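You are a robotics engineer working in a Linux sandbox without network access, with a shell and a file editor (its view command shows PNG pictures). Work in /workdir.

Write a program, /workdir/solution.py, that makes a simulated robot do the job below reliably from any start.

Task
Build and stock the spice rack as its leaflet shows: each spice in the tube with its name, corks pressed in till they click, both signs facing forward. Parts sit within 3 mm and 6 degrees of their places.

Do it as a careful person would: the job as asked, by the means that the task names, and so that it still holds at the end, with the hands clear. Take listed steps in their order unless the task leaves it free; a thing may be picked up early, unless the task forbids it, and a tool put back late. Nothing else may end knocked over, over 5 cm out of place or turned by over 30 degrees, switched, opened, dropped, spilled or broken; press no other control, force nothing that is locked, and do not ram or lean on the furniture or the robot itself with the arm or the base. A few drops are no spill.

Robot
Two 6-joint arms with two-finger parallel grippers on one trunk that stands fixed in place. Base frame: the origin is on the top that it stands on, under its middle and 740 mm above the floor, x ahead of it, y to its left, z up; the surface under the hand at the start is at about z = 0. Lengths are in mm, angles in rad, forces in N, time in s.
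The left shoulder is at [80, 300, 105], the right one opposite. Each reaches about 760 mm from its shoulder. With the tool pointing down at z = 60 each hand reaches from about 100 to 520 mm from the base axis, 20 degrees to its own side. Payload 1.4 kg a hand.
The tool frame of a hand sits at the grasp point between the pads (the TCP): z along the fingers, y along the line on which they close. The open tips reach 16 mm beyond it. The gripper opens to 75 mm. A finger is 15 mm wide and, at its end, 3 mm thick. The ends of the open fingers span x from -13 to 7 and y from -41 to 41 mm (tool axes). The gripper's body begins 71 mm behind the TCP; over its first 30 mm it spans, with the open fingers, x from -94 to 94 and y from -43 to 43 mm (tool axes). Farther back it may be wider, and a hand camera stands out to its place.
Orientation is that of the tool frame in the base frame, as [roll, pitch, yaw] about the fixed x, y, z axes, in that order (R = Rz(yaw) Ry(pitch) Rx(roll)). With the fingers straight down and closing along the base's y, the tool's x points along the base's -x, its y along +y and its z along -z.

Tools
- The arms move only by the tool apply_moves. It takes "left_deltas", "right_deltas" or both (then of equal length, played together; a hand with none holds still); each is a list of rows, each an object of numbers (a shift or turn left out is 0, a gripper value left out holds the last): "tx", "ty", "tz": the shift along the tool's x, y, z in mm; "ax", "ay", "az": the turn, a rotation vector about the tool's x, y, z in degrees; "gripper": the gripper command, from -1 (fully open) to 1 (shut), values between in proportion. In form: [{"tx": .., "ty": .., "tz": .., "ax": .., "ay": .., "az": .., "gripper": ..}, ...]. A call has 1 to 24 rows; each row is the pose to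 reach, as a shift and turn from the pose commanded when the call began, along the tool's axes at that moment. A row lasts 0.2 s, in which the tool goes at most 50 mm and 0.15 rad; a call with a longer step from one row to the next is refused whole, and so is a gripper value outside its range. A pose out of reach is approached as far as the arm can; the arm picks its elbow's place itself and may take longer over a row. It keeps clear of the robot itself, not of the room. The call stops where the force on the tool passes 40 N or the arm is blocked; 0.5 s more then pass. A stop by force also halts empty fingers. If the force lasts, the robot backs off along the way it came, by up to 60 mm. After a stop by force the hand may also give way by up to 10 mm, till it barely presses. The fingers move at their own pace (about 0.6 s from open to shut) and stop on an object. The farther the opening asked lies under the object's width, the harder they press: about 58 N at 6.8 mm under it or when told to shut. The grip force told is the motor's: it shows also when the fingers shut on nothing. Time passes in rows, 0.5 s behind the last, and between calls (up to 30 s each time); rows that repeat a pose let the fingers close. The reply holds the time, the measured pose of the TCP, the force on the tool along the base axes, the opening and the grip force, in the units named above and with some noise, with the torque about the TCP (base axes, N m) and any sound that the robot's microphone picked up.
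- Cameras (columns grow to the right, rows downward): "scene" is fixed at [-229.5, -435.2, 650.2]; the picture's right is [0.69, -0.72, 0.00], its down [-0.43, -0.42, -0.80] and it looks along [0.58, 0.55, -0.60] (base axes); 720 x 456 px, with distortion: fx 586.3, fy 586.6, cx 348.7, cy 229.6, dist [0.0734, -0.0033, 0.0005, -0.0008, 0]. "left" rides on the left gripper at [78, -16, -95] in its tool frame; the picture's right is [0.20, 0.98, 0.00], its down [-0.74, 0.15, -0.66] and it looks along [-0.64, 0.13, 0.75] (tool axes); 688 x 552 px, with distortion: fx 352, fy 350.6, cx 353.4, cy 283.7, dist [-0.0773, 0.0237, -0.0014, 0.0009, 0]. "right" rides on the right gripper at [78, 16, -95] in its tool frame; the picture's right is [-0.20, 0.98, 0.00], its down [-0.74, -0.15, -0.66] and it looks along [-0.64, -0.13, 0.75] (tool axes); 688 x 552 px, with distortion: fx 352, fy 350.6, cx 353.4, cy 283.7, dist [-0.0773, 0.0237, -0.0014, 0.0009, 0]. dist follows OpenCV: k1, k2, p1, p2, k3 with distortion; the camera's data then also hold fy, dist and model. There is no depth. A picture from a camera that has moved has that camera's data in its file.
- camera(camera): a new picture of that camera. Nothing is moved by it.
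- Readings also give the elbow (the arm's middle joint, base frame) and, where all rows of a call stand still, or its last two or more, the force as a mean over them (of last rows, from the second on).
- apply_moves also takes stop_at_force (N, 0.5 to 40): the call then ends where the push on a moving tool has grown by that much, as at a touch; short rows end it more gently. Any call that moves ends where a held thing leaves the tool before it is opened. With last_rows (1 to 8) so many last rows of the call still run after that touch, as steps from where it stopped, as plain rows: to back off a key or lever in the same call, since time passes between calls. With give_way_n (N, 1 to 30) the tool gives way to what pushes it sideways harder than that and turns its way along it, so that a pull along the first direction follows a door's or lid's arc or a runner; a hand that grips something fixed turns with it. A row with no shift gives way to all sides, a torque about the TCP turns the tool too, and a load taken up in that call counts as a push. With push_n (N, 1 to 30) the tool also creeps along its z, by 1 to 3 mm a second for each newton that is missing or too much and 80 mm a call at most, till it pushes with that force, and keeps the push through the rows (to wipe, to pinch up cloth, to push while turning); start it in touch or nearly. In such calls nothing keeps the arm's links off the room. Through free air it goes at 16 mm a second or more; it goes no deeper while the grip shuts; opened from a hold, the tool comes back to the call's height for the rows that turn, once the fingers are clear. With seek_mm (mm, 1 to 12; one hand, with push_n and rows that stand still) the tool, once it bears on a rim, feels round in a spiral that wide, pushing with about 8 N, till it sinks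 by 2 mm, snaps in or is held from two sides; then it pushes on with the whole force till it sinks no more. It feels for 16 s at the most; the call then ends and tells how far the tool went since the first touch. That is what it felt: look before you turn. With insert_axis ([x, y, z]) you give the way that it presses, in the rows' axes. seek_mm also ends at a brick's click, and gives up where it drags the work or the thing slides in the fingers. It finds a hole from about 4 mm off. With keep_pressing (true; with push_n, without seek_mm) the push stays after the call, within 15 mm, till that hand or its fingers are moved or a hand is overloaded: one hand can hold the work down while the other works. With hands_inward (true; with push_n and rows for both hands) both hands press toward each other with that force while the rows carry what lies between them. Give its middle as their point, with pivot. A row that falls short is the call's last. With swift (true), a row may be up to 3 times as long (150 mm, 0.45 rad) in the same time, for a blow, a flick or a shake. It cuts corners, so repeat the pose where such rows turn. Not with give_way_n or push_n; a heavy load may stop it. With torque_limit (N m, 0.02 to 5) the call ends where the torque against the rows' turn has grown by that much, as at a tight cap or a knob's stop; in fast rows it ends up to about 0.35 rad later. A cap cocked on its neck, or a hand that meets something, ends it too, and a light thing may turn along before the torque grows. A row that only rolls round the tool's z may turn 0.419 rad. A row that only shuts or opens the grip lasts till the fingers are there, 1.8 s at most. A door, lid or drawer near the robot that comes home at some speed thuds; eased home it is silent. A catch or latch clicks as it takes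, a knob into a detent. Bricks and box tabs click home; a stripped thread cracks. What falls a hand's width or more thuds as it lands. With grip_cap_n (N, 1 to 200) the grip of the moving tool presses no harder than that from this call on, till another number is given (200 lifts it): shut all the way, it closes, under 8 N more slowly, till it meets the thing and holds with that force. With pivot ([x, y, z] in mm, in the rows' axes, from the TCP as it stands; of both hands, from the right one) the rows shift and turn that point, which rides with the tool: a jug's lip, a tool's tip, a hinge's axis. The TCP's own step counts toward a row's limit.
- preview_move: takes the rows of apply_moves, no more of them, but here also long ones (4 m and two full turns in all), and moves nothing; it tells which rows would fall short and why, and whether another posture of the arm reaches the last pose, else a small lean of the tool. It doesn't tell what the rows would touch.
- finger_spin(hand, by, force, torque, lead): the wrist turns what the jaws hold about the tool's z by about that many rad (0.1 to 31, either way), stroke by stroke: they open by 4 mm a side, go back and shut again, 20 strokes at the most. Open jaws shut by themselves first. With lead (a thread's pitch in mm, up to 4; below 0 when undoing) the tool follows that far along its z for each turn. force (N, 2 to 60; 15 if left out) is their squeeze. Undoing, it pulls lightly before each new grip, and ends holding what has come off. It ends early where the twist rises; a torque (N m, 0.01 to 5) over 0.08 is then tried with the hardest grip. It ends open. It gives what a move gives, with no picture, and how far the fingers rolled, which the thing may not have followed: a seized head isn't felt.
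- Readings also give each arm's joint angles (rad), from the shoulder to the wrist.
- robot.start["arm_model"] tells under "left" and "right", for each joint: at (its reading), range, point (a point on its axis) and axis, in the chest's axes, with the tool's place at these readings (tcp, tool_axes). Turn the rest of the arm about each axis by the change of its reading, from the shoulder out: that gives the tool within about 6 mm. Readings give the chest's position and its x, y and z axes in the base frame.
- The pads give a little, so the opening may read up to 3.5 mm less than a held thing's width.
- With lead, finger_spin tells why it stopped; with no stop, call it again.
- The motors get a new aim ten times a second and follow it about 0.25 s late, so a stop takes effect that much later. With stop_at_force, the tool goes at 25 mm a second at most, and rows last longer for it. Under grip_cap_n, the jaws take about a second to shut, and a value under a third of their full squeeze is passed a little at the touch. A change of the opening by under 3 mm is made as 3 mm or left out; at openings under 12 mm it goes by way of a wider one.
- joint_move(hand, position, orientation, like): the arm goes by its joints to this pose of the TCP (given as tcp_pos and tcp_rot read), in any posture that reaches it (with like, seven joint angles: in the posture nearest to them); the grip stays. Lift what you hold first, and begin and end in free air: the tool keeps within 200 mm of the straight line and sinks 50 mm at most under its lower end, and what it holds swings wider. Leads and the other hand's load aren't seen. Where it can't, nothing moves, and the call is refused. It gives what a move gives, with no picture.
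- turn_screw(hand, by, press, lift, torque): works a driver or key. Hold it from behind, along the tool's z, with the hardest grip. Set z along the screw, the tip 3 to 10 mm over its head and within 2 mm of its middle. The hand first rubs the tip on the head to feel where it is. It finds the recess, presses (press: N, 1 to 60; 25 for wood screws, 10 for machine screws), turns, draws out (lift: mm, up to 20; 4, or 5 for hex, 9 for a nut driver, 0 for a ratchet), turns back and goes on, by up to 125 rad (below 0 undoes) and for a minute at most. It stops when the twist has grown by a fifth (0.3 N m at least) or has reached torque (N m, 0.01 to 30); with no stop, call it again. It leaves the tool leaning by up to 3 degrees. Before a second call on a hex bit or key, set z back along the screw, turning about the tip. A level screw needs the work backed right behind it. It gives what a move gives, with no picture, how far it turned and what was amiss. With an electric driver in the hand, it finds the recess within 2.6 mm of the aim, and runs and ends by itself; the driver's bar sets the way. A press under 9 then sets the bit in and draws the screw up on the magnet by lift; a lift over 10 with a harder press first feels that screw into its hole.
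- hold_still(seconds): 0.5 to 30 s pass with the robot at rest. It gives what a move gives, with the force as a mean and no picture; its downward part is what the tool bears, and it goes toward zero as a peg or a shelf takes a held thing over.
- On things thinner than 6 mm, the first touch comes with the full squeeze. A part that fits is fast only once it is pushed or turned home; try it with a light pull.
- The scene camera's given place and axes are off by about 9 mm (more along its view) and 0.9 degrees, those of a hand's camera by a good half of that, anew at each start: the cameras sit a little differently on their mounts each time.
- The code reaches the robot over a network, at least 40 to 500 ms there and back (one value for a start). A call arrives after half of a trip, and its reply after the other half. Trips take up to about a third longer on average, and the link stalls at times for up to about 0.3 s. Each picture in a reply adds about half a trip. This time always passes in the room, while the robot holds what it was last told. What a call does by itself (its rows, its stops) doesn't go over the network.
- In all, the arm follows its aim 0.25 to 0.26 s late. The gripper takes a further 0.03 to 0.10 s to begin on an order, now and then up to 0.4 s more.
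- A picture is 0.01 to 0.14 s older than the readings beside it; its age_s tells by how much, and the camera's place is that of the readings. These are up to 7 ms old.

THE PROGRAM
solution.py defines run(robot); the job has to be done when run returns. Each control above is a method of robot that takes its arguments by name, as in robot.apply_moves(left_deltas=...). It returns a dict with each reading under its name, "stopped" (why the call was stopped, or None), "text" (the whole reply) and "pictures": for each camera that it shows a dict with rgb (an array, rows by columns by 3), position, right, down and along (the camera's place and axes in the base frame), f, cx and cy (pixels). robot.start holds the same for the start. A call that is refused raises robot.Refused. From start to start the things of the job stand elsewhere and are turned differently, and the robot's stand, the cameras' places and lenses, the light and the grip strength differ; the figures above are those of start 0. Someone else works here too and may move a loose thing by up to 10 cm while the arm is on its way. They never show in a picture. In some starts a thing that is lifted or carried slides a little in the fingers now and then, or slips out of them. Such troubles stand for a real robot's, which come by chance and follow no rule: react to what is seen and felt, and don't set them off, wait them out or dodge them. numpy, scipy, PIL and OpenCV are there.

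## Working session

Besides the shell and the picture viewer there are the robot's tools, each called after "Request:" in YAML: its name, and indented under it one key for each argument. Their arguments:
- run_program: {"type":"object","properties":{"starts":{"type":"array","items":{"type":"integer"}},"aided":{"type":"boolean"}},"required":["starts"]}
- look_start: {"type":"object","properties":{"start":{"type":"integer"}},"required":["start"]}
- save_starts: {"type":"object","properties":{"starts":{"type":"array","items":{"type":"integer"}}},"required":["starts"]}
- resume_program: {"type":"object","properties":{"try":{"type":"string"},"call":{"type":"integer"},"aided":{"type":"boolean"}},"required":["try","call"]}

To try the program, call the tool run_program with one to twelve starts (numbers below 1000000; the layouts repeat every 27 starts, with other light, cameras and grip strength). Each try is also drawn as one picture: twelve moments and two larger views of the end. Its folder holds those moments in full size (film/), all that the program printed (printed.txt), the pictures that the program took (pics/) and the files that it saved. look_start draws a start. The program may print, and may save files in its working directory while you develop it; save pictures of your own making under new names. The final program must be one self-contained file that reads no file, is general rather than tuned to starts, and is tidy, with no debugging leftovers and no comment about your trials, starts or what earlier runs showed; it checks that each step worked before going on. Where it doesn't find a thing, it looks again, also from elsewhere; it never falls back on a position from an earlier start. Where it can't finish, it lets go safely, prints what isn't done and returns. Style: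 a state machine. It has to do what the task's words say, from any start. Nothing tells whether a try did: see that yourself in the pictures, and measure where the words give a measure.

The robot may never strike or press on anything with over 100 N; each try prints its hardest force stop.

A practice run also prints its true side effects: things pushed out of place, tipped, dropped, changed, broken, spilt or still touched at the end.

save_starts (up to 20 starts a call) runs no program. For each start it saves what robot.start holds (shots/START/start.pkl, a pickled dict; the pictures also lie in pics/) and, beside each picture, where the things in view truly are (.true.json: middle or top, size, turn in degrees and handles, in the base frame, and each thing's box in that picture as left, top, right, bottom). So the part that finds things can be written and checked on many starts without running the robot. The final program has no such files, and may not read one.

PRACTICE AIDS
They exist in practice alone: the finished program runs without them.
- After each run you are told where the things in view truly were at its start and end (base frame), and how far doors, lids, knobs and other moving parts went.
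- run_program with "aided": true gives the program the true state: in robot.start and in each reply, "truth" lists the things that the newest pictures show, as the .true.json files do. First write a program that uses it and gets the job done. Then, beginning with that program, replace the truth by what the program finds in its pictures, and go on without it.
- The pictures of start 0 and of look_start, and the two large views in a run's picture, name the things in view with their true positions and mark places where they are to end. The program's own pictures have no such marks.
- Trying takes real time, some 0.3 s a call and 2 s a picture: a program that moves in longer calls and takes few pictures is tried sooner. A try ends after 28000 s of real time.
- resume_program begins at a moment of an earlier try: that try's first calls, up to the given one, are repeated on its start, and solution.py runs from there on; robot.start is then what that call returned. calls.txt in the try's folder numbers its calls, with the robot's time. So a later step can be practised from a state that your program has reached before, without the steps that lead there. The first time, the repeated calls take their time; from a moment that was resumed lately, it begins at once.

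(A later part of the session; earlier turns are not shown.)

```bash
cd /workdir && cat lib/90_job.py
```

```text
# ---------------------------------------------------------------------------------------------
# The job
# ---------------------------------------------------------------------------------------------

SURVEY_POSES = {
    "left": ((85, 280, 200, 20, -90, 35), (80, 260, 200, 15, 10, 20), (45, 330, 210, 15, 80, 15), (25, 240, 200, 15, 0, 0),
             (45, 220, 240, 30, -100, 10), (10, 310, 240, 25, -110, 25), (-5, 300, 210, 15, -40, 15),
             (-5, 200, 210, 18, 20, -15), (-30, 220, 200, 15, -20, 0), (-25, 320, 210, 25, -110, 35),
             (-45, 240, 220, 25, -110, 15), (-55, 260, 200, 15, -10, 10), (-40, 340, 200, 20, 40, -15),
             (-65, 170, 240, 35, 110, 0)),
    "right": ((-5, 240, 200, 15, -90, -5), (5, 300, 210, 15, -30, 15), (10, 210, 200, 15, 20, -15), (35, 220, 200, 15, -10, 0),
              (30, 230, 220, 30, 90, -25), (40, 330, 220, 25, 110, -35), (60, 270, 220, 35, 110, -35),
              (55, 260, 200, 15, 10, -10), (45, 340, 200, 20, -40, 15), (65, 170, 240, 35, -110, 0))}
SEARCH_RADII = (90, 160, 300, 600)
PECKS = np.array([(0, 0), (-1, 0), (1, 0), (-2, 0), (2, 0), (0, 1), (0, -1), (-1, 1), (1, -1), (-1, -1), (1, 1),
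                  (-3, 0), (3, 0), (0, 2), (0, -2)])
GRIP_SPREADS = ((2.5, 0.6, 1.2, 0.5, 0.7, 0.5), (5, 0.6, 5, 0.5, 7, 0.5), (12, 0.6, 12, 0.5, 20, 0.5))
IN_PLACE = 2.8
MOST_TRIES = 9
MOST_TROUBLES = 40


class State(Enum):
    WAKE = auto()
    SURVEY = auto()
    SEARCH = auto()
    CHOOSE = auto()
    REACH = auto()
    GRASP = auto()
    REPLAN = auto()
    CARRY = auto()
    AIM = auto()
    INSERT = auto()
    WITHDRAW = auto()
    PRESS = auto()
    BALANCE = auto()
    SET_DOWN = auto()
    REGRIP = auto()
    RELEASE = auto()
    CHECK = auto()
    INSPECT = auto()
    RECOVER = auto()
    GIVE_UP = auto()
    DONE = auto()


class Job:
    """The state machine. Each state is the method of its name, which returns the next state.

    One arm works at a time, while the other is parked. It moves part along legs; hold is the hold that it is
    making for or has, and way_back the pose to which it can draw back in a straight line. A part that is
    only put aside is to end far from the points away_from.
    """

    def __init__(self, robot):
        self.arms = [Arm(robot, hand) for hand in SIDE]
        self.bench = Bench()
        self.stage = State.WAKE
        self.part = self.wanted = self.hold = self.way_back = self.away_from = None
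        self.legs = []
        self.carrying = False
        self.pecks = 0
        self.tries = Counter()
        self.searches = Counter()

    def run(self):
        state, troubles = State.WAKE, 0
        while state is not State.DONE:
            try:
                state = getattr(self, state.name.lower())()
            except Exception as trouble:
                print(f"{state.name}: {trouble}")
                troubles += 1 if self.stage is State.CHOOSE else MOST_TROUBLES / 4
                state = State.RECOVER if troubles < MOST_TROUBLES else State.GIVE_UP

    # Getting about

    def load(self):
        return apply(inv(self.hold.grip.tool), self.part.shape.cloud) if self.carrying else None

    def way_to(self, q):
        arm, bench = self.arm, self.bench
        return route(arm, q, bench.obstacles(), self.load()) or route(arm, q, bench.things(), self.load())

    def travel(self, q, way=None):
        arm = self.arm
        way = way or self.way_to(q)
        if way is None:
            arm.shunned.append(q)
            raise Trouble(f"the {arm.hand} arm has no free way")
        self.way_back = None
        if not arm.anchored:
            arm.anchor()
        arm.follow(way)
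        if np.abs(arm.q - q).max() > 6 * DEG:
            arm.barred.append(q)
            arm.anchor()
            raise Trouble(f"the {arm.hand} arm fell short")

    def use(self, arm):
        if arm is not self.arm:
            self.travel(parking(self.arm.hand))
            self.arm = arm

    def look_over(self, points, weights, count):
        """New pictures from wherever the points can be seen best."""
        arms = [self.arm] if self.carrying else self.arms
        chosen = choose_lookouts(arms, points, weights, self.bench.obstacles(), count, self.load())
        pictures = []
        for arm, q in sorted(chosen, key=lambda option: option[0] is not self.arm):
            self.use(arm)
            if way := self.way_to(q):
                self.travel(q, way)
                pictures.append(arm.picture())
        return pictures

    def look_at(self, parts, count):
        points = np.vstack([apply(part.T, part.shape.edges[::8, :3]) for part in parts])
        return self.look_over(points, np.ones(len(points)), count)

    # Finding out where things are

    def wake(self):
        """Lifts the hands off the table, and finds how their cameras sit."""
        for arm in self.arms:
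            if arm.T[2, 3] < 200:
                arm.rise()
            arm.anchor()
            for swing in (25, 0, 45):
                arm.follow([inverse(arm.hand, polar_pose(arm.hand, swing * SIDE[arm.hand], 250, 300, 65))])
                if arm.find_camera() > 0.6:
                    break
            arm.follow([parking(arm.hand)])
        self.stage = State.SURVEY
        return State.SURVEY

    def survey(self):
        pictures = []
        for arm in self.arms:
            for numbers in SURVEY_POSES[arm.hand]:
                arm.follow([inverse(arm.hand, polar_pose(arm.hand, *numbers))])
                pictures.append(arm.picture())
            arm.follow([parking(arm.hand)])
        self.bench = Bench()
        self.bench.learn(pictures)
        self.stage = State.CHOOSE
        return State.CHOOSE

    def search(self):
        """Looks for a part, first near where it was last known to be, and each time farther afield."""
        bench, part, self.wanted = self.bench, self.wanted, None
        rounds, turn_in_round = divmod(self.searches[part], len(SEARCH_RADII))
        radius = SEARCH_RADII[turn_in_round]
        self.searches[part] += 1
        if part.last_place is None:
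            weights = bench.unseen * np.exp(-(norm(TABLE_POINTS - bench.centre()) / 350) ** 2)
        else:
            weights = np.exp(-(norm((TABLE_POINTS - part.last_place)[:, :2]) / radius) ** 2)
        pictures = self.look_over(TABLE_POINTS, weights, 6)
        bench.look_for(part, pictures, radius, rounds > 0)
        print(f"{part.name}: {'not found' if part.T is None else 'found'}")
        if part.put_in and (part.kind.drop and turn_in_round if part.T is None else bench.is_seated(part)):
            part.fitted, part.T = True, bench.seat(part)
        return State.REPLAN if self.carrying else State.CHOOSE

    # Deciding what to do next

    def choose(self):
        bench = self.bench
        if bench.base.T is not None and bench.faces_forward():
            bench.base.fitted = True
        waiting = [part for part in bench.parts if not part.fitted]
        if not waiting:
            return State.INSPECT
        due = [part for part in waiting if part.step == waiting[0].step]
        for part in waiting:
            if part.T is None and self.searches[part] < len(SEARCH_RADII) * (2 if part in due else 1):
                self.wanted = part
                return State.SEARCH
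        due = [part for part in due if part.T is not None and self.tries[part] < MOST_TRIES]
        for part in sorted(due, key=lambda part: self.tries[part]):
            if self.begin(part):
                return State.REACH
        for part in due:
            self.tries[part] += 1
            if (other := self.blocker(part)) and self.begin(other, bench.ends(part)):
                return State.REACH
        return State.GIVE_UP

    def begin(self, part, away_from=None):
        """Plans a part's trip. Returns whether there is one."""
        self.part, self.away_from, self.legs = part, away_from, self.plan(part, away_from)
        self.tries[part] += bool(self.legs)
        return bool(self.legs)

    def plan(self, part, away_from=None, without=()):
        """The legs that take a part to its seat, or else to the table away from some points; or None."""
        bench = self.bench
        for things in (bench.obstacles(part, *without), bench.things(part, *without)):
            for _ in range(5):
                start = InHand(self.hold) if self.carrying else bench.site(part, part.T, things)
                if away_from is None:
                    legs = plan_trip(self.arms, part, start, bench.seat_site(part, things), things)
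                else:
                    legs = plan_aside(self.arms, part, start, things, away_from)
                if legs is None:
                    break
                if all(hold.allowed() for leg in legs for hold in (leg.pick, leg.place) if hold.cost):
                    return legs
        return None

    def blocker(self, part):
        """A loose part that keeps this one from being taken or from being put in; or None."""
        loose = [other for other in self.bench.parts[1:]
                 if other is not part and other.T is not None and other.kind.rests and not other.fitted]
        loose.sort(key=lambda other: other.shape.distance(apply(inv(other.T), self.bench.ends(part))).min())
        return next((other for n, other in enumerate(loose[:5]) if self.plan(part, without=loose[:n + 1])), None)

    def replan(self):
        """Plans the rest of the trip for the part as it is held now."""
        self.tries[self.part] += 1
        if self.tries[self.part] > MOST_TRIES:
            return State.GIVE_UP
        self.legs = self.plan(self.part, self.away_from) or self.legs
        self.legs[0].place.grip = self.hold.grip
        return State.CARRY

    def off_plan(self):
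        """Whether the part has slid in the fingers, or its place has moved, by more than the plan allows for."""
        planned = self.legs[0].place
        slip = untwist(inv(planned.grip.tool) @ self.hold.grip.tool)
        return norm(slip[:3]) > 6 or norm(slip[3:]) > 4 * DEG or norm((planned.T - self.hold.T)[:2, 3]) > 10

    # Picking a part up

    def reach(self):
        """Brings the open hand near the part, and looks whether it is still there."""
        hold = self.hold = self.legs[0].pick
        self.use(hold.arm)
        self.arm.open_to(hold.grip.opening)
        self.travel(self.arm.angles(hold.outside()))
        self.aim_at_part((2.5, 5, 12))
        return State.GRASP

    def aim_at_part(self, reaches):
        """Moves the aim to where the part is. If it has been missed there before and found again, the fingers decide."""
        bench, part, hold = self.bench, self.part, self.hold
        T = bench.spot(self.arm.picture(), part, hold.T, reaches)
        if T is not None:
            moved = farthest_shift(part.shape, T, hold.T)
            part.T = hold.T = T
            if moved > 10:
                raise Trouble(f"the {part.name} has been moved")
        elif not bench.misses_at(hold.T):
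            bench.miss(part)
            raise Trouble(f"the {part.name} isn't where it was")

    def grasp(self):
        """Puts the fingers round the part, and has a last look from there."""
        arm, hold = self.arm, self.hold
        self.way_back = hold.outside()
        arm.slide(hold.outside())
        arm.slide(shifted(hold.tool(), 3 * unit(hold.back)))
        arm.settle(hold.tool(), tolerance=1.0)
        self.aim_at_part((1.5, 4))
        arm.settle(hold.tool(), tolerance=1.0)
        return self.take()

    def take(self):
        """Shuts the fingers on the part and lifts it out."""
        arm, hold, part = self.arm, self.hold, self.part
        arm.shut(part.kind.squeeze)
        if not hold.grip.fits(arm.gap):
            self.bench.miss(part)
            raise Trouble(f"the fingers missed the {part.name}")
        hold.grip = hold.grip.as_taken(inv(hold.T) @ arm.T)
        part.lose()
        self.carrying, self.way_back, self.searches[part] = True, hold.tool(hold.rise), 0
        arm.slide(hold.tool(hold.rise), 0.15)
        self.look_at_grip()
        return State.CARRY

    def look_at_grip(self):
        """Makes sure that the part is in the hand, and finds how it sits there. Returns the picture."""
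        arm, hold, part = self.arm, self.hold, self.part
        if not hold.grip.holds(arm.gap):
            raise Trouble(f"the {part.name} has left the fingers")
        picture = arm.picture()
        T, fit = locate_widely(picture, part.shape, hold.part_pose(), GRIP_SPREADS, self.bench.things(), arm.T, (4, 2))
        if fit.support > 0.3:
            hold.grip = replace(hold.grip, tool=inv(T) @ arm.T)
        return picture

    # Putting it in its place

    def carry(self):
        self.hold = replace(self.legs[0].place, grip=self.hold.grip)
        if self.off_plan():
            return State.REPLAN
        self.travel(self.arm.angles(self.hold.tool(self.hold.rise)))
        self.pecks, self.arm.heard, self.part.put_in = 0, "", False
        return State.AIM if len(self.legs) == 1 and self.away_from is None and self.part.host else State.SET_DOWN

    def aim_at_seat(self):
        """Looks at the held part and at the rack together, and moves the aim to where the seat is."""
        bench, hold, part = self.bench, self.hold, self.part
        picture = self.look_at_grip()
        load = Thing(part.name, part.shape, hold.part_pose())
        if not bench.locate_rack(picture, hold.T[:3, 3], [load]) and not self.searches[bench.base]:
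            self.wanted, bench.base.last_place = bench.base, bench.base.middle()
            raise Trouble("the rack isn't where it was")
        seat = min(part.kind.alike(bench.seat(part)), key=lambda T: norm(T[:3, :3] - hold.T[:3, :3]).sum())
        hold.T = shifted(seat, part.kind.drop * Z)
        if part.host.shape is TUBE:
            hold.T = shifted(hold.T, bench.tube_sway(picture, part.host, [load]))

    def aim(self):
        """Hovers the part over its seat. A sign is canted, so that one corner has to find the slot first."""
        arm, hold, kind = self.arm, self.hold, self.part.kind
        self.way_back = hold.tool(hold.rise)
        if self.pecks >= len(PECKS):
            arm.shunned.append(arm.angles(hold.tool()))
            raise Trouble(f"the {self.part.name} doesn't go in")
        hold.cant = max(kind.cant, -kind.cant, key=lambda cant: joint_room(arm.angles(replace(hold, cant=cant).tool())))
        for _ in range(2):
            self.aim_at_seat()
            if self.off_plan():
                self.bench.fix_rack()
                return State.REPLAN
            hold.nudge = self.peck()
            arm.settle(hold.tool(kind.entry - kind.drop + (6 if kind.cant else 3)), hold.foot())
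        return State.INSERT

    def peck(self):
        """How far beside the seat to aim, after meeting its rim: across a slot, else mostly along the line of sight."""
        hold, (first, second) = self.hold, PECKS[self.pecks]
        if hold.cant:
            return np.array([second - math.copysign(2, hold.cant), 0.9 * first, 0])
        ahead = unit((hold.T[:3, 3] - self.arm.calibration.camera(self.arm.q)[:3, 3]) * [1, 1, 0])
        return 1.3 * (first * ahead + second * np.cross(Z, ahead)) @ hold.T[:3, :3]

    def sink(self, height, step=10):
        """Lowers the held part, never more than a step beyond where it has got to. Returns whether it got nearly that low."""
        while True:
            aim = max(height, self.hold.height() - step)
            self.arm.ease(self.hold.tool(aim), 16)
            if self.hold.height() > aim + 4.5 or aim == height:
                return self.hold.height() < height + 5

    def insert(self):
        hold, kind = self.hold, self.part.kind
        rim = kind.entry - kind.drop
        if hold.cant:
            self.sink(rim - 2)
            hold.nudge[0] = math.copysign(1.5, hold.cant)
            self.arm.ease(hold.tool(rim - 2))
            hold.nudge[0], hold.cant = math.copysign(0.5, hold.cant), 0.0
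        went_in = self.sink(rim - 6) and hold.height() < rim - 2.5 and self.sink(0 if kind.drop else -2)
        return State.PRESS if went_in or self.clicked() else State.WITHDRAW

    def withdraw(self):
        self.pecks += 1
        self.arm.slide(self.hold.tool(self.hold.rise), 0.1)
        return State.AIM

    def clicked(self):
        return "snap" in self.arm.heard or "click" in self.arm.heard

    def press(self):
        """Pushes the part home, a cork till it clicks, and takes the load off again."""
        arm, hold, part = self.arm, self.hold, self.part
        for force in part.kind.pushes * (3 if part.shape is CORK else 1):
            if not self.clicked():
                with contextlib.suppress(Stopped):
                    arm.ease(arm.T, 10, 0.6, -force * Z, hold.foot())
        if part.kind.pushes:
            arm.ease(arm.T, 8, 0.6)
        if not self.clicked():
            self.aim_at_seat()
            if hold.height() > 4:
                return State.WITHDRAW
        part.put_in = True
        return State.BALANCE if part.shape is HEADER else State.RELEASE

    def balance(self):
        """Sets the tall sign upright within the play of its slot, so that it stays so when the fingers loosen."""
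        arm, hold = self.arm, self.hold
        lean = 0.0
        for step in (1.2, 0.7, 0.5, 0.5, 0.0):
            upright = pose(hold.T[:3, :3] @ rot_x(lean), hold.part_pose()[:3, 3])
            arm.settle(upright @ hold.grip.tool)
            arm.open_to(hold.grip.width + 2 * RELEASE_PLAY)
            arm.wait()
            picture = arm.picture()
            self.bench.locate_rack(picture, hold.T[:3, 3], [Thing("sign", HEADER, upright)])
            tipped = self.bench.lean(picture, self.part, upright)
            if abs(tipped) < 1.3 * DEG or not step:
                break
            lean -= math.copysign(step * DEG, tipped)
            arm.shut(self.part.kind.squeeze)
        hold.T, hold.nudge = hold.part_pose(), ORIGIN
        return State.RELEASE

    def set_down(self):
        """Puts the part on the table, feeling for it."""
        arm, hold = self.arm, self.hold
        self.way_back = hold.tool(hold.rise)
        self.look_at_grip()
        if self.off_plan():
            return State.REPLAN
        arm.settle(hold.tool(7), hold.foot(), 1.0)
        self.sink(-15, 6)
        arm.ease(arm.T, 8, 0.6)
        height = hold.height()
        if height > 7:
            arm.shunned.append(arm.angles(hold.tool()))
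            raise Trouble(f"something is under the {self.part.name}")
        for other in (hold, *(leg.pick for leg in self.legs[1:2])):
            other.T = shifted(other.T, height * Z)
        return State.REGRIP if self.legs[1:] and not self.part.kind.rests else State.RELEASE

    def regrip(self):
        """Takes another hold of a sign that stands on the table, between loosened fingers."""
        arm, new = self.arm, self.legs[1].pick
        way = regrip_way(self.hold, new, self.bench.things())
        if way is None:
            raise Trouble(f"the fingers can't get round the {self.part.name}")
        self.hold, self.legs = new, self.legs[1:]
        arm.open_to(LOOSE_GAP)
        arm.follow(way, 0.2)
        arm.settle(new.tool(), tolerance=1.0)
        self.part.T = new.T
        return self.take()

    def release(self):
        arm, hold, part = self.arm, self.hold, self.part
        arm.open_to(min(OPEN, hold.grip.width + 2 * RELEASE_PLAY))
        self.carrying, part.T, self.way_back = False, hold.T, hold.outside()
        part.fitted = part.put_in
        arm.slide(hold.outside(), 0.15)
        self.legs = self.legs[1:]
        return State.REACH if self.legs else State.CHECK

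    # Checking the work

    def check(self):
        """Looks whether the part is in its seat: from where the hand is, and if in doubt from elsewhere."""
        bench, part = self.bench, self.part
        for arm in self.arms:
            arm.shunned.clear()
        self.searches[bench.base] = 0
        if part is bench.base:
            part.lose()
        if not part.fitted:
            return State.CHOOSE
        bench.fix_rack()
        pictures = [self.arm.picture()]
        verdicts = bench.judge([part], pictures)
        if part not in verdicts or verdicts[part].miss > IN_PLACE:
            verdicts = bench.judge([part], pictures + self.look_at([part], 2))
        self.review(verdicts)
        print(f"{part.name}: in place")
        return State.CHOOSE

    def review(self, verdicts):
        """Takes back a part that isn't in its place, unless the corks have gone in since."""
        bench = self.bench
        for part, verdict in verdicts.items():
            buried = part.step < 6 and any(cork.fitted for cork in bench.step(6))
            if verdict.miss > IN_PLACE and self.tries[part] < 4 and not buried:
                self.tries[part] += 1
                part.fitted, part.T = False, bench.base.T @ verdict.on_base
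                if verdict.miss == math.inf:
                    part.lose()
                raise Trouble(f"the {part.name} isn't in its place")

    def inspect(self):
        """Looks the finished rack over, and takes the hand away."""
        bench = self.bench
        verdicts = bench.judge(bench.parts[1:], self.look_at(bench.parts, 3))
        self.review(verdicts)
        self.travel(parking(self.arm.hand))
        doubtful = [part.name for part, verdict in verdicts.items() if verdict.miss > IN_PLACE]
        print("The spice rack is built and stocked." + (f" Not seen in place: {', '.join(doubtful)}." if doubtful else ""))
        return State.DONE

    # When things go wrong

    def recover(self):
        """Notes whether the hand still has its part, and lets it get clear."""
        arm, part = self.arm, self.part
        if self.carrying:
            arm.shut(part.kind.squeeze)
            if not self.hold.grip.holds(arm.gap):
                self.carrying, part.T, part.last_place = False, None, self.hold.part_pose()[:3, 3]
                self.way_back = None if self.way_back is None else shifted(arm.T, self.hold.back)
        if self.way_back is not None:
            way_back, self.way_back = self.way_back, None
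            if not self.carrying:
                arm.open_to(self.hold.grip.opening)
            arm.slide(way_back, 0.15)
        if not arm.anchored:
            arm.anchor()
        return State.SEARCH if self.wanted else State.REPLAN if self.carrying else self.stage

    def put_away(self):
        self.away_from, self.legs = (), self.plan(self.part, ())
        if self.legs and self.carry() is State.SET_DOWN and self.set_down() is State.RELEASE:
            self.release()

    def let_go(self):
        """Lowers the held part till it touches something, and opens the fingers."""
        if self.carrying:
            self.hold = Hold(self.arm, self.hold.grip, self.hold.part_pose(), 1.0)
            with contextlib.suppress(Trouble):
                self.sink(-300, 8)
            self.arm.open_to(min(OPEN, self.hold.grip.width + 2 * RELEASE_PLAY))
            self.carrying = False
            self.arm.slide(self.arm.T @ pose(None, -40 * Z))

    def give_up(self):
        steps = (self.put_away, self.let_go) if self.carrying else ()
        for step in (*steps, lambda: self.travel(parking(self.arm.hand))):
                step()
        print("Not done: " + (", ".join(part.name for part in self.bench.parts if not part.fitted) or "the last look"))
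        return State.DONE


def run(robot):
    Job(robot).run()
```

```bash
cd /workdir && cat lib/80_plan.py
```

```text
# ---------------------------------------------------------------------------------------------
# Planning
# ---------------------------------------------------------------------------------------------

ROOMY = 25.0
LINK_RADIUS = 38.0
HOVER = 7.0
RELEASE_PLAY = 6.0
LOOSE_GAP = 14.0
AWKWARD = 9.0
PARKING_SWING = 50.0
JOINT_LEVER = np.array([450, 400, 400, 300, 300, 150])


def fixtures():
    """The feet of the arms and the post between them."""
    feet = [Thing("arm foot", Shape([cylinder(90, 0, 150), box(72, 200, 0, 20)]), pose(None, shoulder(hand) * [1, 1, 0]))
            for hand in SIDE]
    return feet + [Thing("post", Shape([cylinder(120, 0, 40), cylinder(80, 0, 400)]), pose(None, -12 * X))]


def parking(hand):
    return inverse(hand, polar_pose(hand, PARKING_SWING * SIDE[hand], 220, 260, 35))


@functools.cache
def other_arm(hand):
    """The room that the other arm takes up while it is parked."""
    frame = pose(rot_z(-PARKING_SWING * SIDE[hand] * DEG), shoulder(hand) * [1, -1, 0])
    return Thing("parked arm", Shape([box(530, 140, 150, 560, 65)]), frame)


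def clearance(points, things, limit=ROOMY):
    """How near the points come to the things, up to a limit."""
    low, high = points.min(0), points.max(0)
    for thing in things:
        middle = thing.middle()
        if math.dist(middle, np.minimum(np.maximum(middle, low), high)) < thing.shape.radius + limit:
            limit = min(limit, thing.shape.distance((points - thing.T[:3, 3]) @ thing.T[:3, :3]).min())
    return limit


class Posture:
    """Where an arm's hand, its links and its load are at given joint angles."""

    def __init__(self, arm, q, gap, load=None):
        self.q = q
        self.T = arm.calibration.tool(q)
        self.hand = apply(self.T, hand_cloud(arm.hand, round(gap)))
        self.points = self.hand if load is None else np.vstack([self.hand, apply(self.T, load)])
        self.joints = np.array([frame[:3, 3] for frame in links(arm.hand, q)[:5]])
        self.lowest = self.points[:, 2].min()
        self.neighbour = other_arm(arm.hand)

    def clearance(self, things):
        """How near they come to the things and to the table, which the fingertips may nearly touch."""
        things = (*things, self.neighbour)
        bones = np.vstack([np.linspace(*self.joints[2:4], 9), self.joints[4]])
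        tips = self.lowest + 8 * (self.lowest > -3)
        table = min(tips, self.hand[2 * len(FINGER_PIECES[0]):, 2].min(), bones[:, 2].min() - LINK_RADIUS)
        return min(clearance(self.points, things), clearance(bones, things, ROOMY + LINK_RADIUS) - LINK_RADIUS, table)

    def berth(self):
        """How near the hand and its load come to the axes of their own arm's foot and upper link."""
        foot, start, elbow = self.joints[:3]
        share = np.clip((self.points - start) @ (elbow - start) / UPPER_ARM ** 2, 0, 1)
        upper = norm(self.points - start - share[:, None] * (elbow - start)).min()
        return min(upper + 15, norm((self.points - foot)[self.points[:, 2] < 150, :2]).min(initial=math.inf))


def elbow_room(q):
    """How far the joints are from their ends, and the elbow from being stretched."""
    return min(joint_room(q), q[2] - 0.45)


def count_near(q, others):
    return sum(np.abs(q - other).max() < 5 * DEG for other in others)


def stroke_cost(arm, A, B, gap, things):
    """How awkward it is for the hand to go straight from one pose to another; without bound if it can't."""
    ends = []
    for P in (A, B):
        q = inverse(arm.hand, P)
        q = None if q is None or elbow_room(q) < -4 * DEG else arm.calibration.angles(P)
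        if q is None or elbow_room(q) < 1.5 * DEG or count_near(q, arm.barred):
            return math.inf
        ends.append(q)
    clear, berth = ROOMY, math.inf
    for q in np.linspace(*ends, 2 + int(norm(B[:3, 3] - A[:3, 3]) / 25)):
        posture = Posture(arm, q, gap)
        clear, berth = min(clear, posture.clearance(things)), min(berth, posture.berth())
        if clear < 1.5 or berth < 40:
            return math.inf
    return (3 * math.exp(-min(map(elbow_room, ends)) / (3 * DEG)) + 2 * max(0.0, 1.0 - ends[0][2])
            + 0.3 * np.abs(ends[0][4:]).sum() + 8 * math.exp(-clear / 5) + max(0.0, 100 - berth) / 12
            + 5 * sum(count_near(q, arm.shunned) for q in ends))


@dataclass
class Hold:
    """An arm with a grip on a part at a pose.

    The part comes and goes by rise, leaning by lean at the top; the empty hand comes and goes by way of back.
    nudge and cant put the part a little off the pose, in its own frame, while it is feeling for its seat.
    """
    arm: Arm
    grip: Grip
    T: np.ndarray
    rise: float
    lean: float = 0.0
    back: np.ndarray = None
    cost: float = math.inf
    nudge: tuple = (0.0, 0.0, 0.0)
    cant: float = 0.0

    def tool(self, height=0.0):
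        """The tool's pose while the part is so high over its place."""
        R = rot_x(self.lean * max(height, 0) / self.rise) @ rot_y(self.cant)
        return shifted(self.T @ pose(R, self.nudge), height * Z) @ self.grip.tool

    def part_pose(self):
        """Where the held part is now."""
        return self.arm.T @ inv(self.grip.tool)

    def height(self):
        """How high the held part is over its place."""
        return self.part_pose()[2, 3] - self.T[2, 3]

    def foot(self):
        """The foot of the held part, in tool axes."""
        return inv(self.grip.tool)[:3, 3]

    def outside(self):
        return shifted(self.tool(), self.back)

    def allowed(self):
        """Whether the robot agrees to those of its poses that lie near the arm's own body."""
        qs = [self.arm.angles(T) for T in (self.tool(), self.tool(self.rise), self.outside())]
        return all(Posture(self.arm, q, self.grip.opening).berth() > 115 or self.arm.can_reach(q) for q in qs)

    def rate(self, opening, things):
        """Chooses the empty hand's way and sets the cost."""
        tool = self.tool()
        lift = stroke_cost(self.arm, tool, self.tool(self.rise), self.grip.width, things) + abs(self.lean) / (4 * DEG)
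        for n, way in enumerate(self.grip.exits):
            back = tool[:3, :3] @ way
            if self.cost > lift + 0.5 * n and back[2] > -5:
                cost = max(lift, stroke_cost(self.arm, tool, shifted(tool, back), opening, things)) + 0.2 * n
                if cost < self.cost:
                    self.cost, self.back = cost, back


class Site:
    """A pose at which a part is taken or, given a rise, left. It knows the best hold for each arm and grip."""

    def __init__(self, part, T, things, rise=None):
        self.T, self.things = T, things
        self.placing = rise is not None
        self.rise = rise if self.placing else self.way_out(part.shape)
        self.poses, self.leans = part.kind.alike(T), part.kind.leans
        self.holds = {}

    def way_out(self, shape):
        """How far a part has to be lifted to be free of what is around it."""
        heights = range(20, 130, 6)
        return next((h for h in heights if clearance(apply(self.T, shape.cloud) + h * Z, self.things) > 6), heights[0])

    def usable(self, pairs):
        return pairs

    def hold(self, arm, grip):
        if (arm, grip) not in self.holds:
            holds = [Hold(arm, grip, T, self.rise, lean) for T in self.poses for lean in self.leans]
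            for hold in holds:
                hold.rate(grip.width + 2 * RELEASE_PLAY if self.placing else grip.opening, self.things)
            self.holds[arm, grip] = min(holds, key=lambda hold: hold.cost)
        return self.holds[arm, grip]


class InHand:
    """Stands in for the site of a part that is held already."""

    def __init__(self, hold):
        self.held = replace(hold, cost=0.0)

    def usable(self, pairs):
        """The present arm and grip, if they belong with these."""
        arm, grip = self.held.arm, self.held.grip
        belongs = any(other is arm and alike.tool[:3, 1] @ grip.tool[:3, 1] > 0.5 for other, alike in pairs)
        return [(arm, grip)] if belongs else []

    def hold(self, *_):
        return self.held


@dataclass
class Leg:
    """One trip of a part in one grip."""
    pick: Hold
    place: Hold
    cost: float


def best_leg(start, end, pairs):
    """The best of the arms and grips to go from one site to another, or None."""
    best = None
    for arm, grip in sorted(start.usable(pairs), key=lambda pair: pair[1].cost):
        bound = best.cost if best else math.inf
        cost = grip.cost
        for site in (start, end):
            if cost < bound:
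                cost += site.hold(arm, grip).cost
        if cost < bound:
            best = Leg(start.hold(arm, grip), end.hold(arm, grip), cost)
    return best


def stations(part, things, away_from=()):
    """Free sites on the table where a part can be put down; first those with room, and away from some points."""
    rng = np.random.default_rng(0)
    rests = part.kind.rests or (STANDING,)
    found = []
    for x, y in grid(range(140, 420, 28), range(-380, 620, 28)):
        T = pose(rot_z(rng.uniform(0, 2 * math.pi)), (x, y, 0)) @ rests[rng.integers(len(rests))]
        luck = rng.uniform(0, 25)
        if 170 < min(math.dist((x, y), shoulder(hand)[:2]) for hand in SIDE) < 420:
            room = clearance(apply(T, part.shape.cloud), things, 60)
            apart = min([250] + [math.dist((x, y), point[:2]) for point in away_from])
            if room > 14:
                found.append((room + luck + 0.4 * apart, T))
    return [Site(part, T, things, 20) for _, T in sorted(found, key=lambda f: -f[0])[:90]]


def grip_families(arms, kind):
    """Sets of arms and grips that can follow one another. A part that can't stand alone stays between the fingers."""
    if kind.rests:
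        return [list(itertools.product(arms, kind.grips))]
    return [[(arm, grip) for grip in kind.grips if side * grip.tool[1, 1] > 0] for arm in arms for side in (-1, 1)]


def regrip_way(old, new, things):
    """Joint angles that take loosened fingers from one hold on a standing sign to another; or None."""
    way = []
    for share in np.linspace(0, 1, 13)[1:]:
        tool = between(old.grip.tool, new.grip.tool, share)
        while palm_clearance(old.grip.shape, tool) < 8:
            tool = tool @ pose(None, -2 * Z)
        T = old.T @ tool
        if old.grip.shape.distance(apply(tool, 8 * Z)) > 0 or stroke_cost(old.arm, T, T, LOOSE_GAP, things) == math.inf:
            return None
        way.append(old.arm.angles(T))
    return way


def trip_cost(legs):
    return sum(leg.cost for leg in legs) + sum(2 if stands_upright(leg.pick.T) else 5 for leg in legs[1:])


def plan_trip(arms, part, start, end, things):
    """The legs that take a part from one site to another, by way of the table if need be; or None."""
    direct = best_leg(start, end, list(itertools.product(arms, part.kind.grips)))
    if direct and direct.cost < AWKWARD:
        return [direct]

    def joined(*legs):
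        fine = all(legs) and (part.kind.rests or all(regrip_way(a.place, b.pick, things) for a, b in zip(legs, legs[1:])))
        return [list(legs)] if fine else []

    trips = joined(direct)
    spots = stations(part, things)
    for pairs in grip_families(arms, part.kind):
        firsts, lasts = ([pair for pair in site.usable(pairs) if site.hold(*pair).cost < math.inf] for site in (start, end))
        reached, leading = [], []
        for n, station in enumerate(spots if firsts and lasts else ()):
            first, last = best_leg(start, station, firsts), best_leg(station, end, lasts)
            reached += [(first, station)] if first else []
            leading += [(last, station)] if last else []
            trips += joined(first, last)
            if trips and n >= max(10, 8 * min(map(trip_cost, trips)) - 70):
                break
        for (first, one), (last, other) in itertools.product(reached[:6], leading[:6]) if not trips else ():
            trips += joined(first, best_leg(one, other, pairs), last)
    return min(trips, key=trip_cost, default=None)


def plan_aside(arms, part, start, things, away_from):
    """The one leg that puts a part down somewhere on the table, as a list; or None."""
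    pairs = [pair for pair in start.usable(list(itertools.product(arms, part.kind.grips))) if start.hold(*pair).cost < math.inf]
    legs = (best_leg(start, station, pairs) for station in stations(part, things, away_from))
    legs = list(itertools.islice(filter(None, legs), 4))
    return [min(legs, key=lambda leg: leg.cost + 3 * (not stands_upright(leg.place.T)))] if legs else None


def raised(arm, q):
    """Joint angles at which the hand is higher than at q, nearer to its arm and leaning more."""
    T = arm.calibration.tool(q)
    out = rot_z(q[0]) @ X
    for step in grid([25, 60, 110, 170], [-60, 0, 40, 100], [0, 14, 35]):
        yield arm.calibration.angles(drawn_back(T, out, *step))


def overhead(arm, a, b):
    """Joint angles high over the table on the way from a to b."""
    for share, out, height, tilt in grid([0, 0.5, 1], [220, 300], [220, 300], [30, 55]):
        q = (a + share * (b - a)) / DEG
        yield arm.calibration.angles(polar_pose(arm.hand, q[0], out, height, tilt, q[5]))


def route(arm, goal, things, load=None):
    """Joint angles to go through, ending at the goal; or None. The way is as high and as roomy as can be had."""
    ends = [Posture(arm, q, arm.gap, load) for q in (arm.q, goal)]
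    tight = [(end.clearance(things), end.berth()) for end in ends]

    def free(q, room, floor):
        """Near its ends, the way may be as tight as they are."""
        posture = Posture(arm, q, arm.gap, load)
        berth = 95
        for end, (end_room, end_berth) in zip(ends, tight):
            away = posture.T[:3, 3] - end.T[:3, 3]
            room = min(room, end_room - 2 + 0.15 * norm(away))
            floor = min(floor, end.lowest - 4 + 0.4 * norm(away[:2]))
            berth = min(berth, end_berth - 4 + 0.1 * norm(away))
        return posture.lowest >= floor and posture.berth() >= berth and posture.clearance(things) >= room

    def length(a, b):
        return np.abs(b - a) @ JOINT_LEVER

    def open_between(a, b, *needs):
        n = math.ceil(length(a, b) / 25)
        return all(free(a + (b - a) * k / n, *needs) for k in sorted(range(1, n), key=lambda k: k % 4))

    vias = [q for q in (*raised(arm, arm.q), *raised(arm, goal), *overhead(arm, arm.q, goal))
            if q is not None and elbow_room(q) > 2 * DEG]
    for needs in ((20, 115), (20, 0), (9, 0), (4, 0)):
        nodes = [arm.q, goal] + [q for q in vias if free(q, *needs)]
        queue, done = [(0.0, 0.0, [0])], set()
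        for _ in range(500):
            while queue and queue[0][2][-1] in done:
                heapq.heappop(queue)
            if not queue:
                break
            _, cost, way = heapq.heappop(queue)
            here = nodes[way[-1]]
            if len(way) > 1 and not open_between(nodes[way[-2]], here, *needs):
                continue
            if way[-1] == 1:
                return [nodes[n] for n in way[1:]]
            done.add(way[-1])
            for n, there in enumerate(nodes):
                so_far = cost + length(here, there) + 60
                heapq.heappush(queue, (so_far + 1.3 * length(there, goal) + 60 * (n != 1), so_far, way + [n]))
    return None


@functools.cache
def lookouts(hand):
    """Joint angles from which an arm can look down on the table."""
    tried = np.random.default_rng(0).uniform((-105, 150, 170, 0, -110, -35), (105, 540, 330, 70, 110, 35), (2000, 6))
    found = (inverse(hand, polar_pose(hand, *numbers)) for numbers in tried)
    return [q for q in found if q is not None and elbow_room(q) > 5 * DEG]


def view_worth(picture, points, things=()):
    """How well a picture shows each point, from 0 to 1."""
    return in_sight(picture, points, things) * np.clip(1.8 - norm(points - picture.T[:3, 3]) / 330, 0, 1)


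def choose_lookouts(arms, points, weights, things, count, load=None):
    """Arms and joint angles from which the weighted points are best seen, in a handy order."""
    options = [(arm, q) for arm in arms for q in lookouts(arm.hand)]
    worth = np.array([view_worth(arm.view(q), points) for arm, q in options])
    checked, chosen = set(), []
    while len(chosen) < count and (gain := worth @ weights).max() > 0:
        n = gain.argmax()
        arm, q = options[n]
        if n in checked:
            chosen.append((arm, q))
            weights = weights * (1 - 0.5 * worth[n])
            worth[n] = 0
        else:
            checked.add(n)
            posture = Posture(arm, q, arm.gap, load)
            free = posture.lowest > 125 and posture.berth() > 115 and posture.clearance(things) >= ROOMY
            worth[n] = view_worth(arm.view(q), points, things) if free else 0
    return sorted(chosen, key=lambda option: (option[0].hand, option[1][0]))
```

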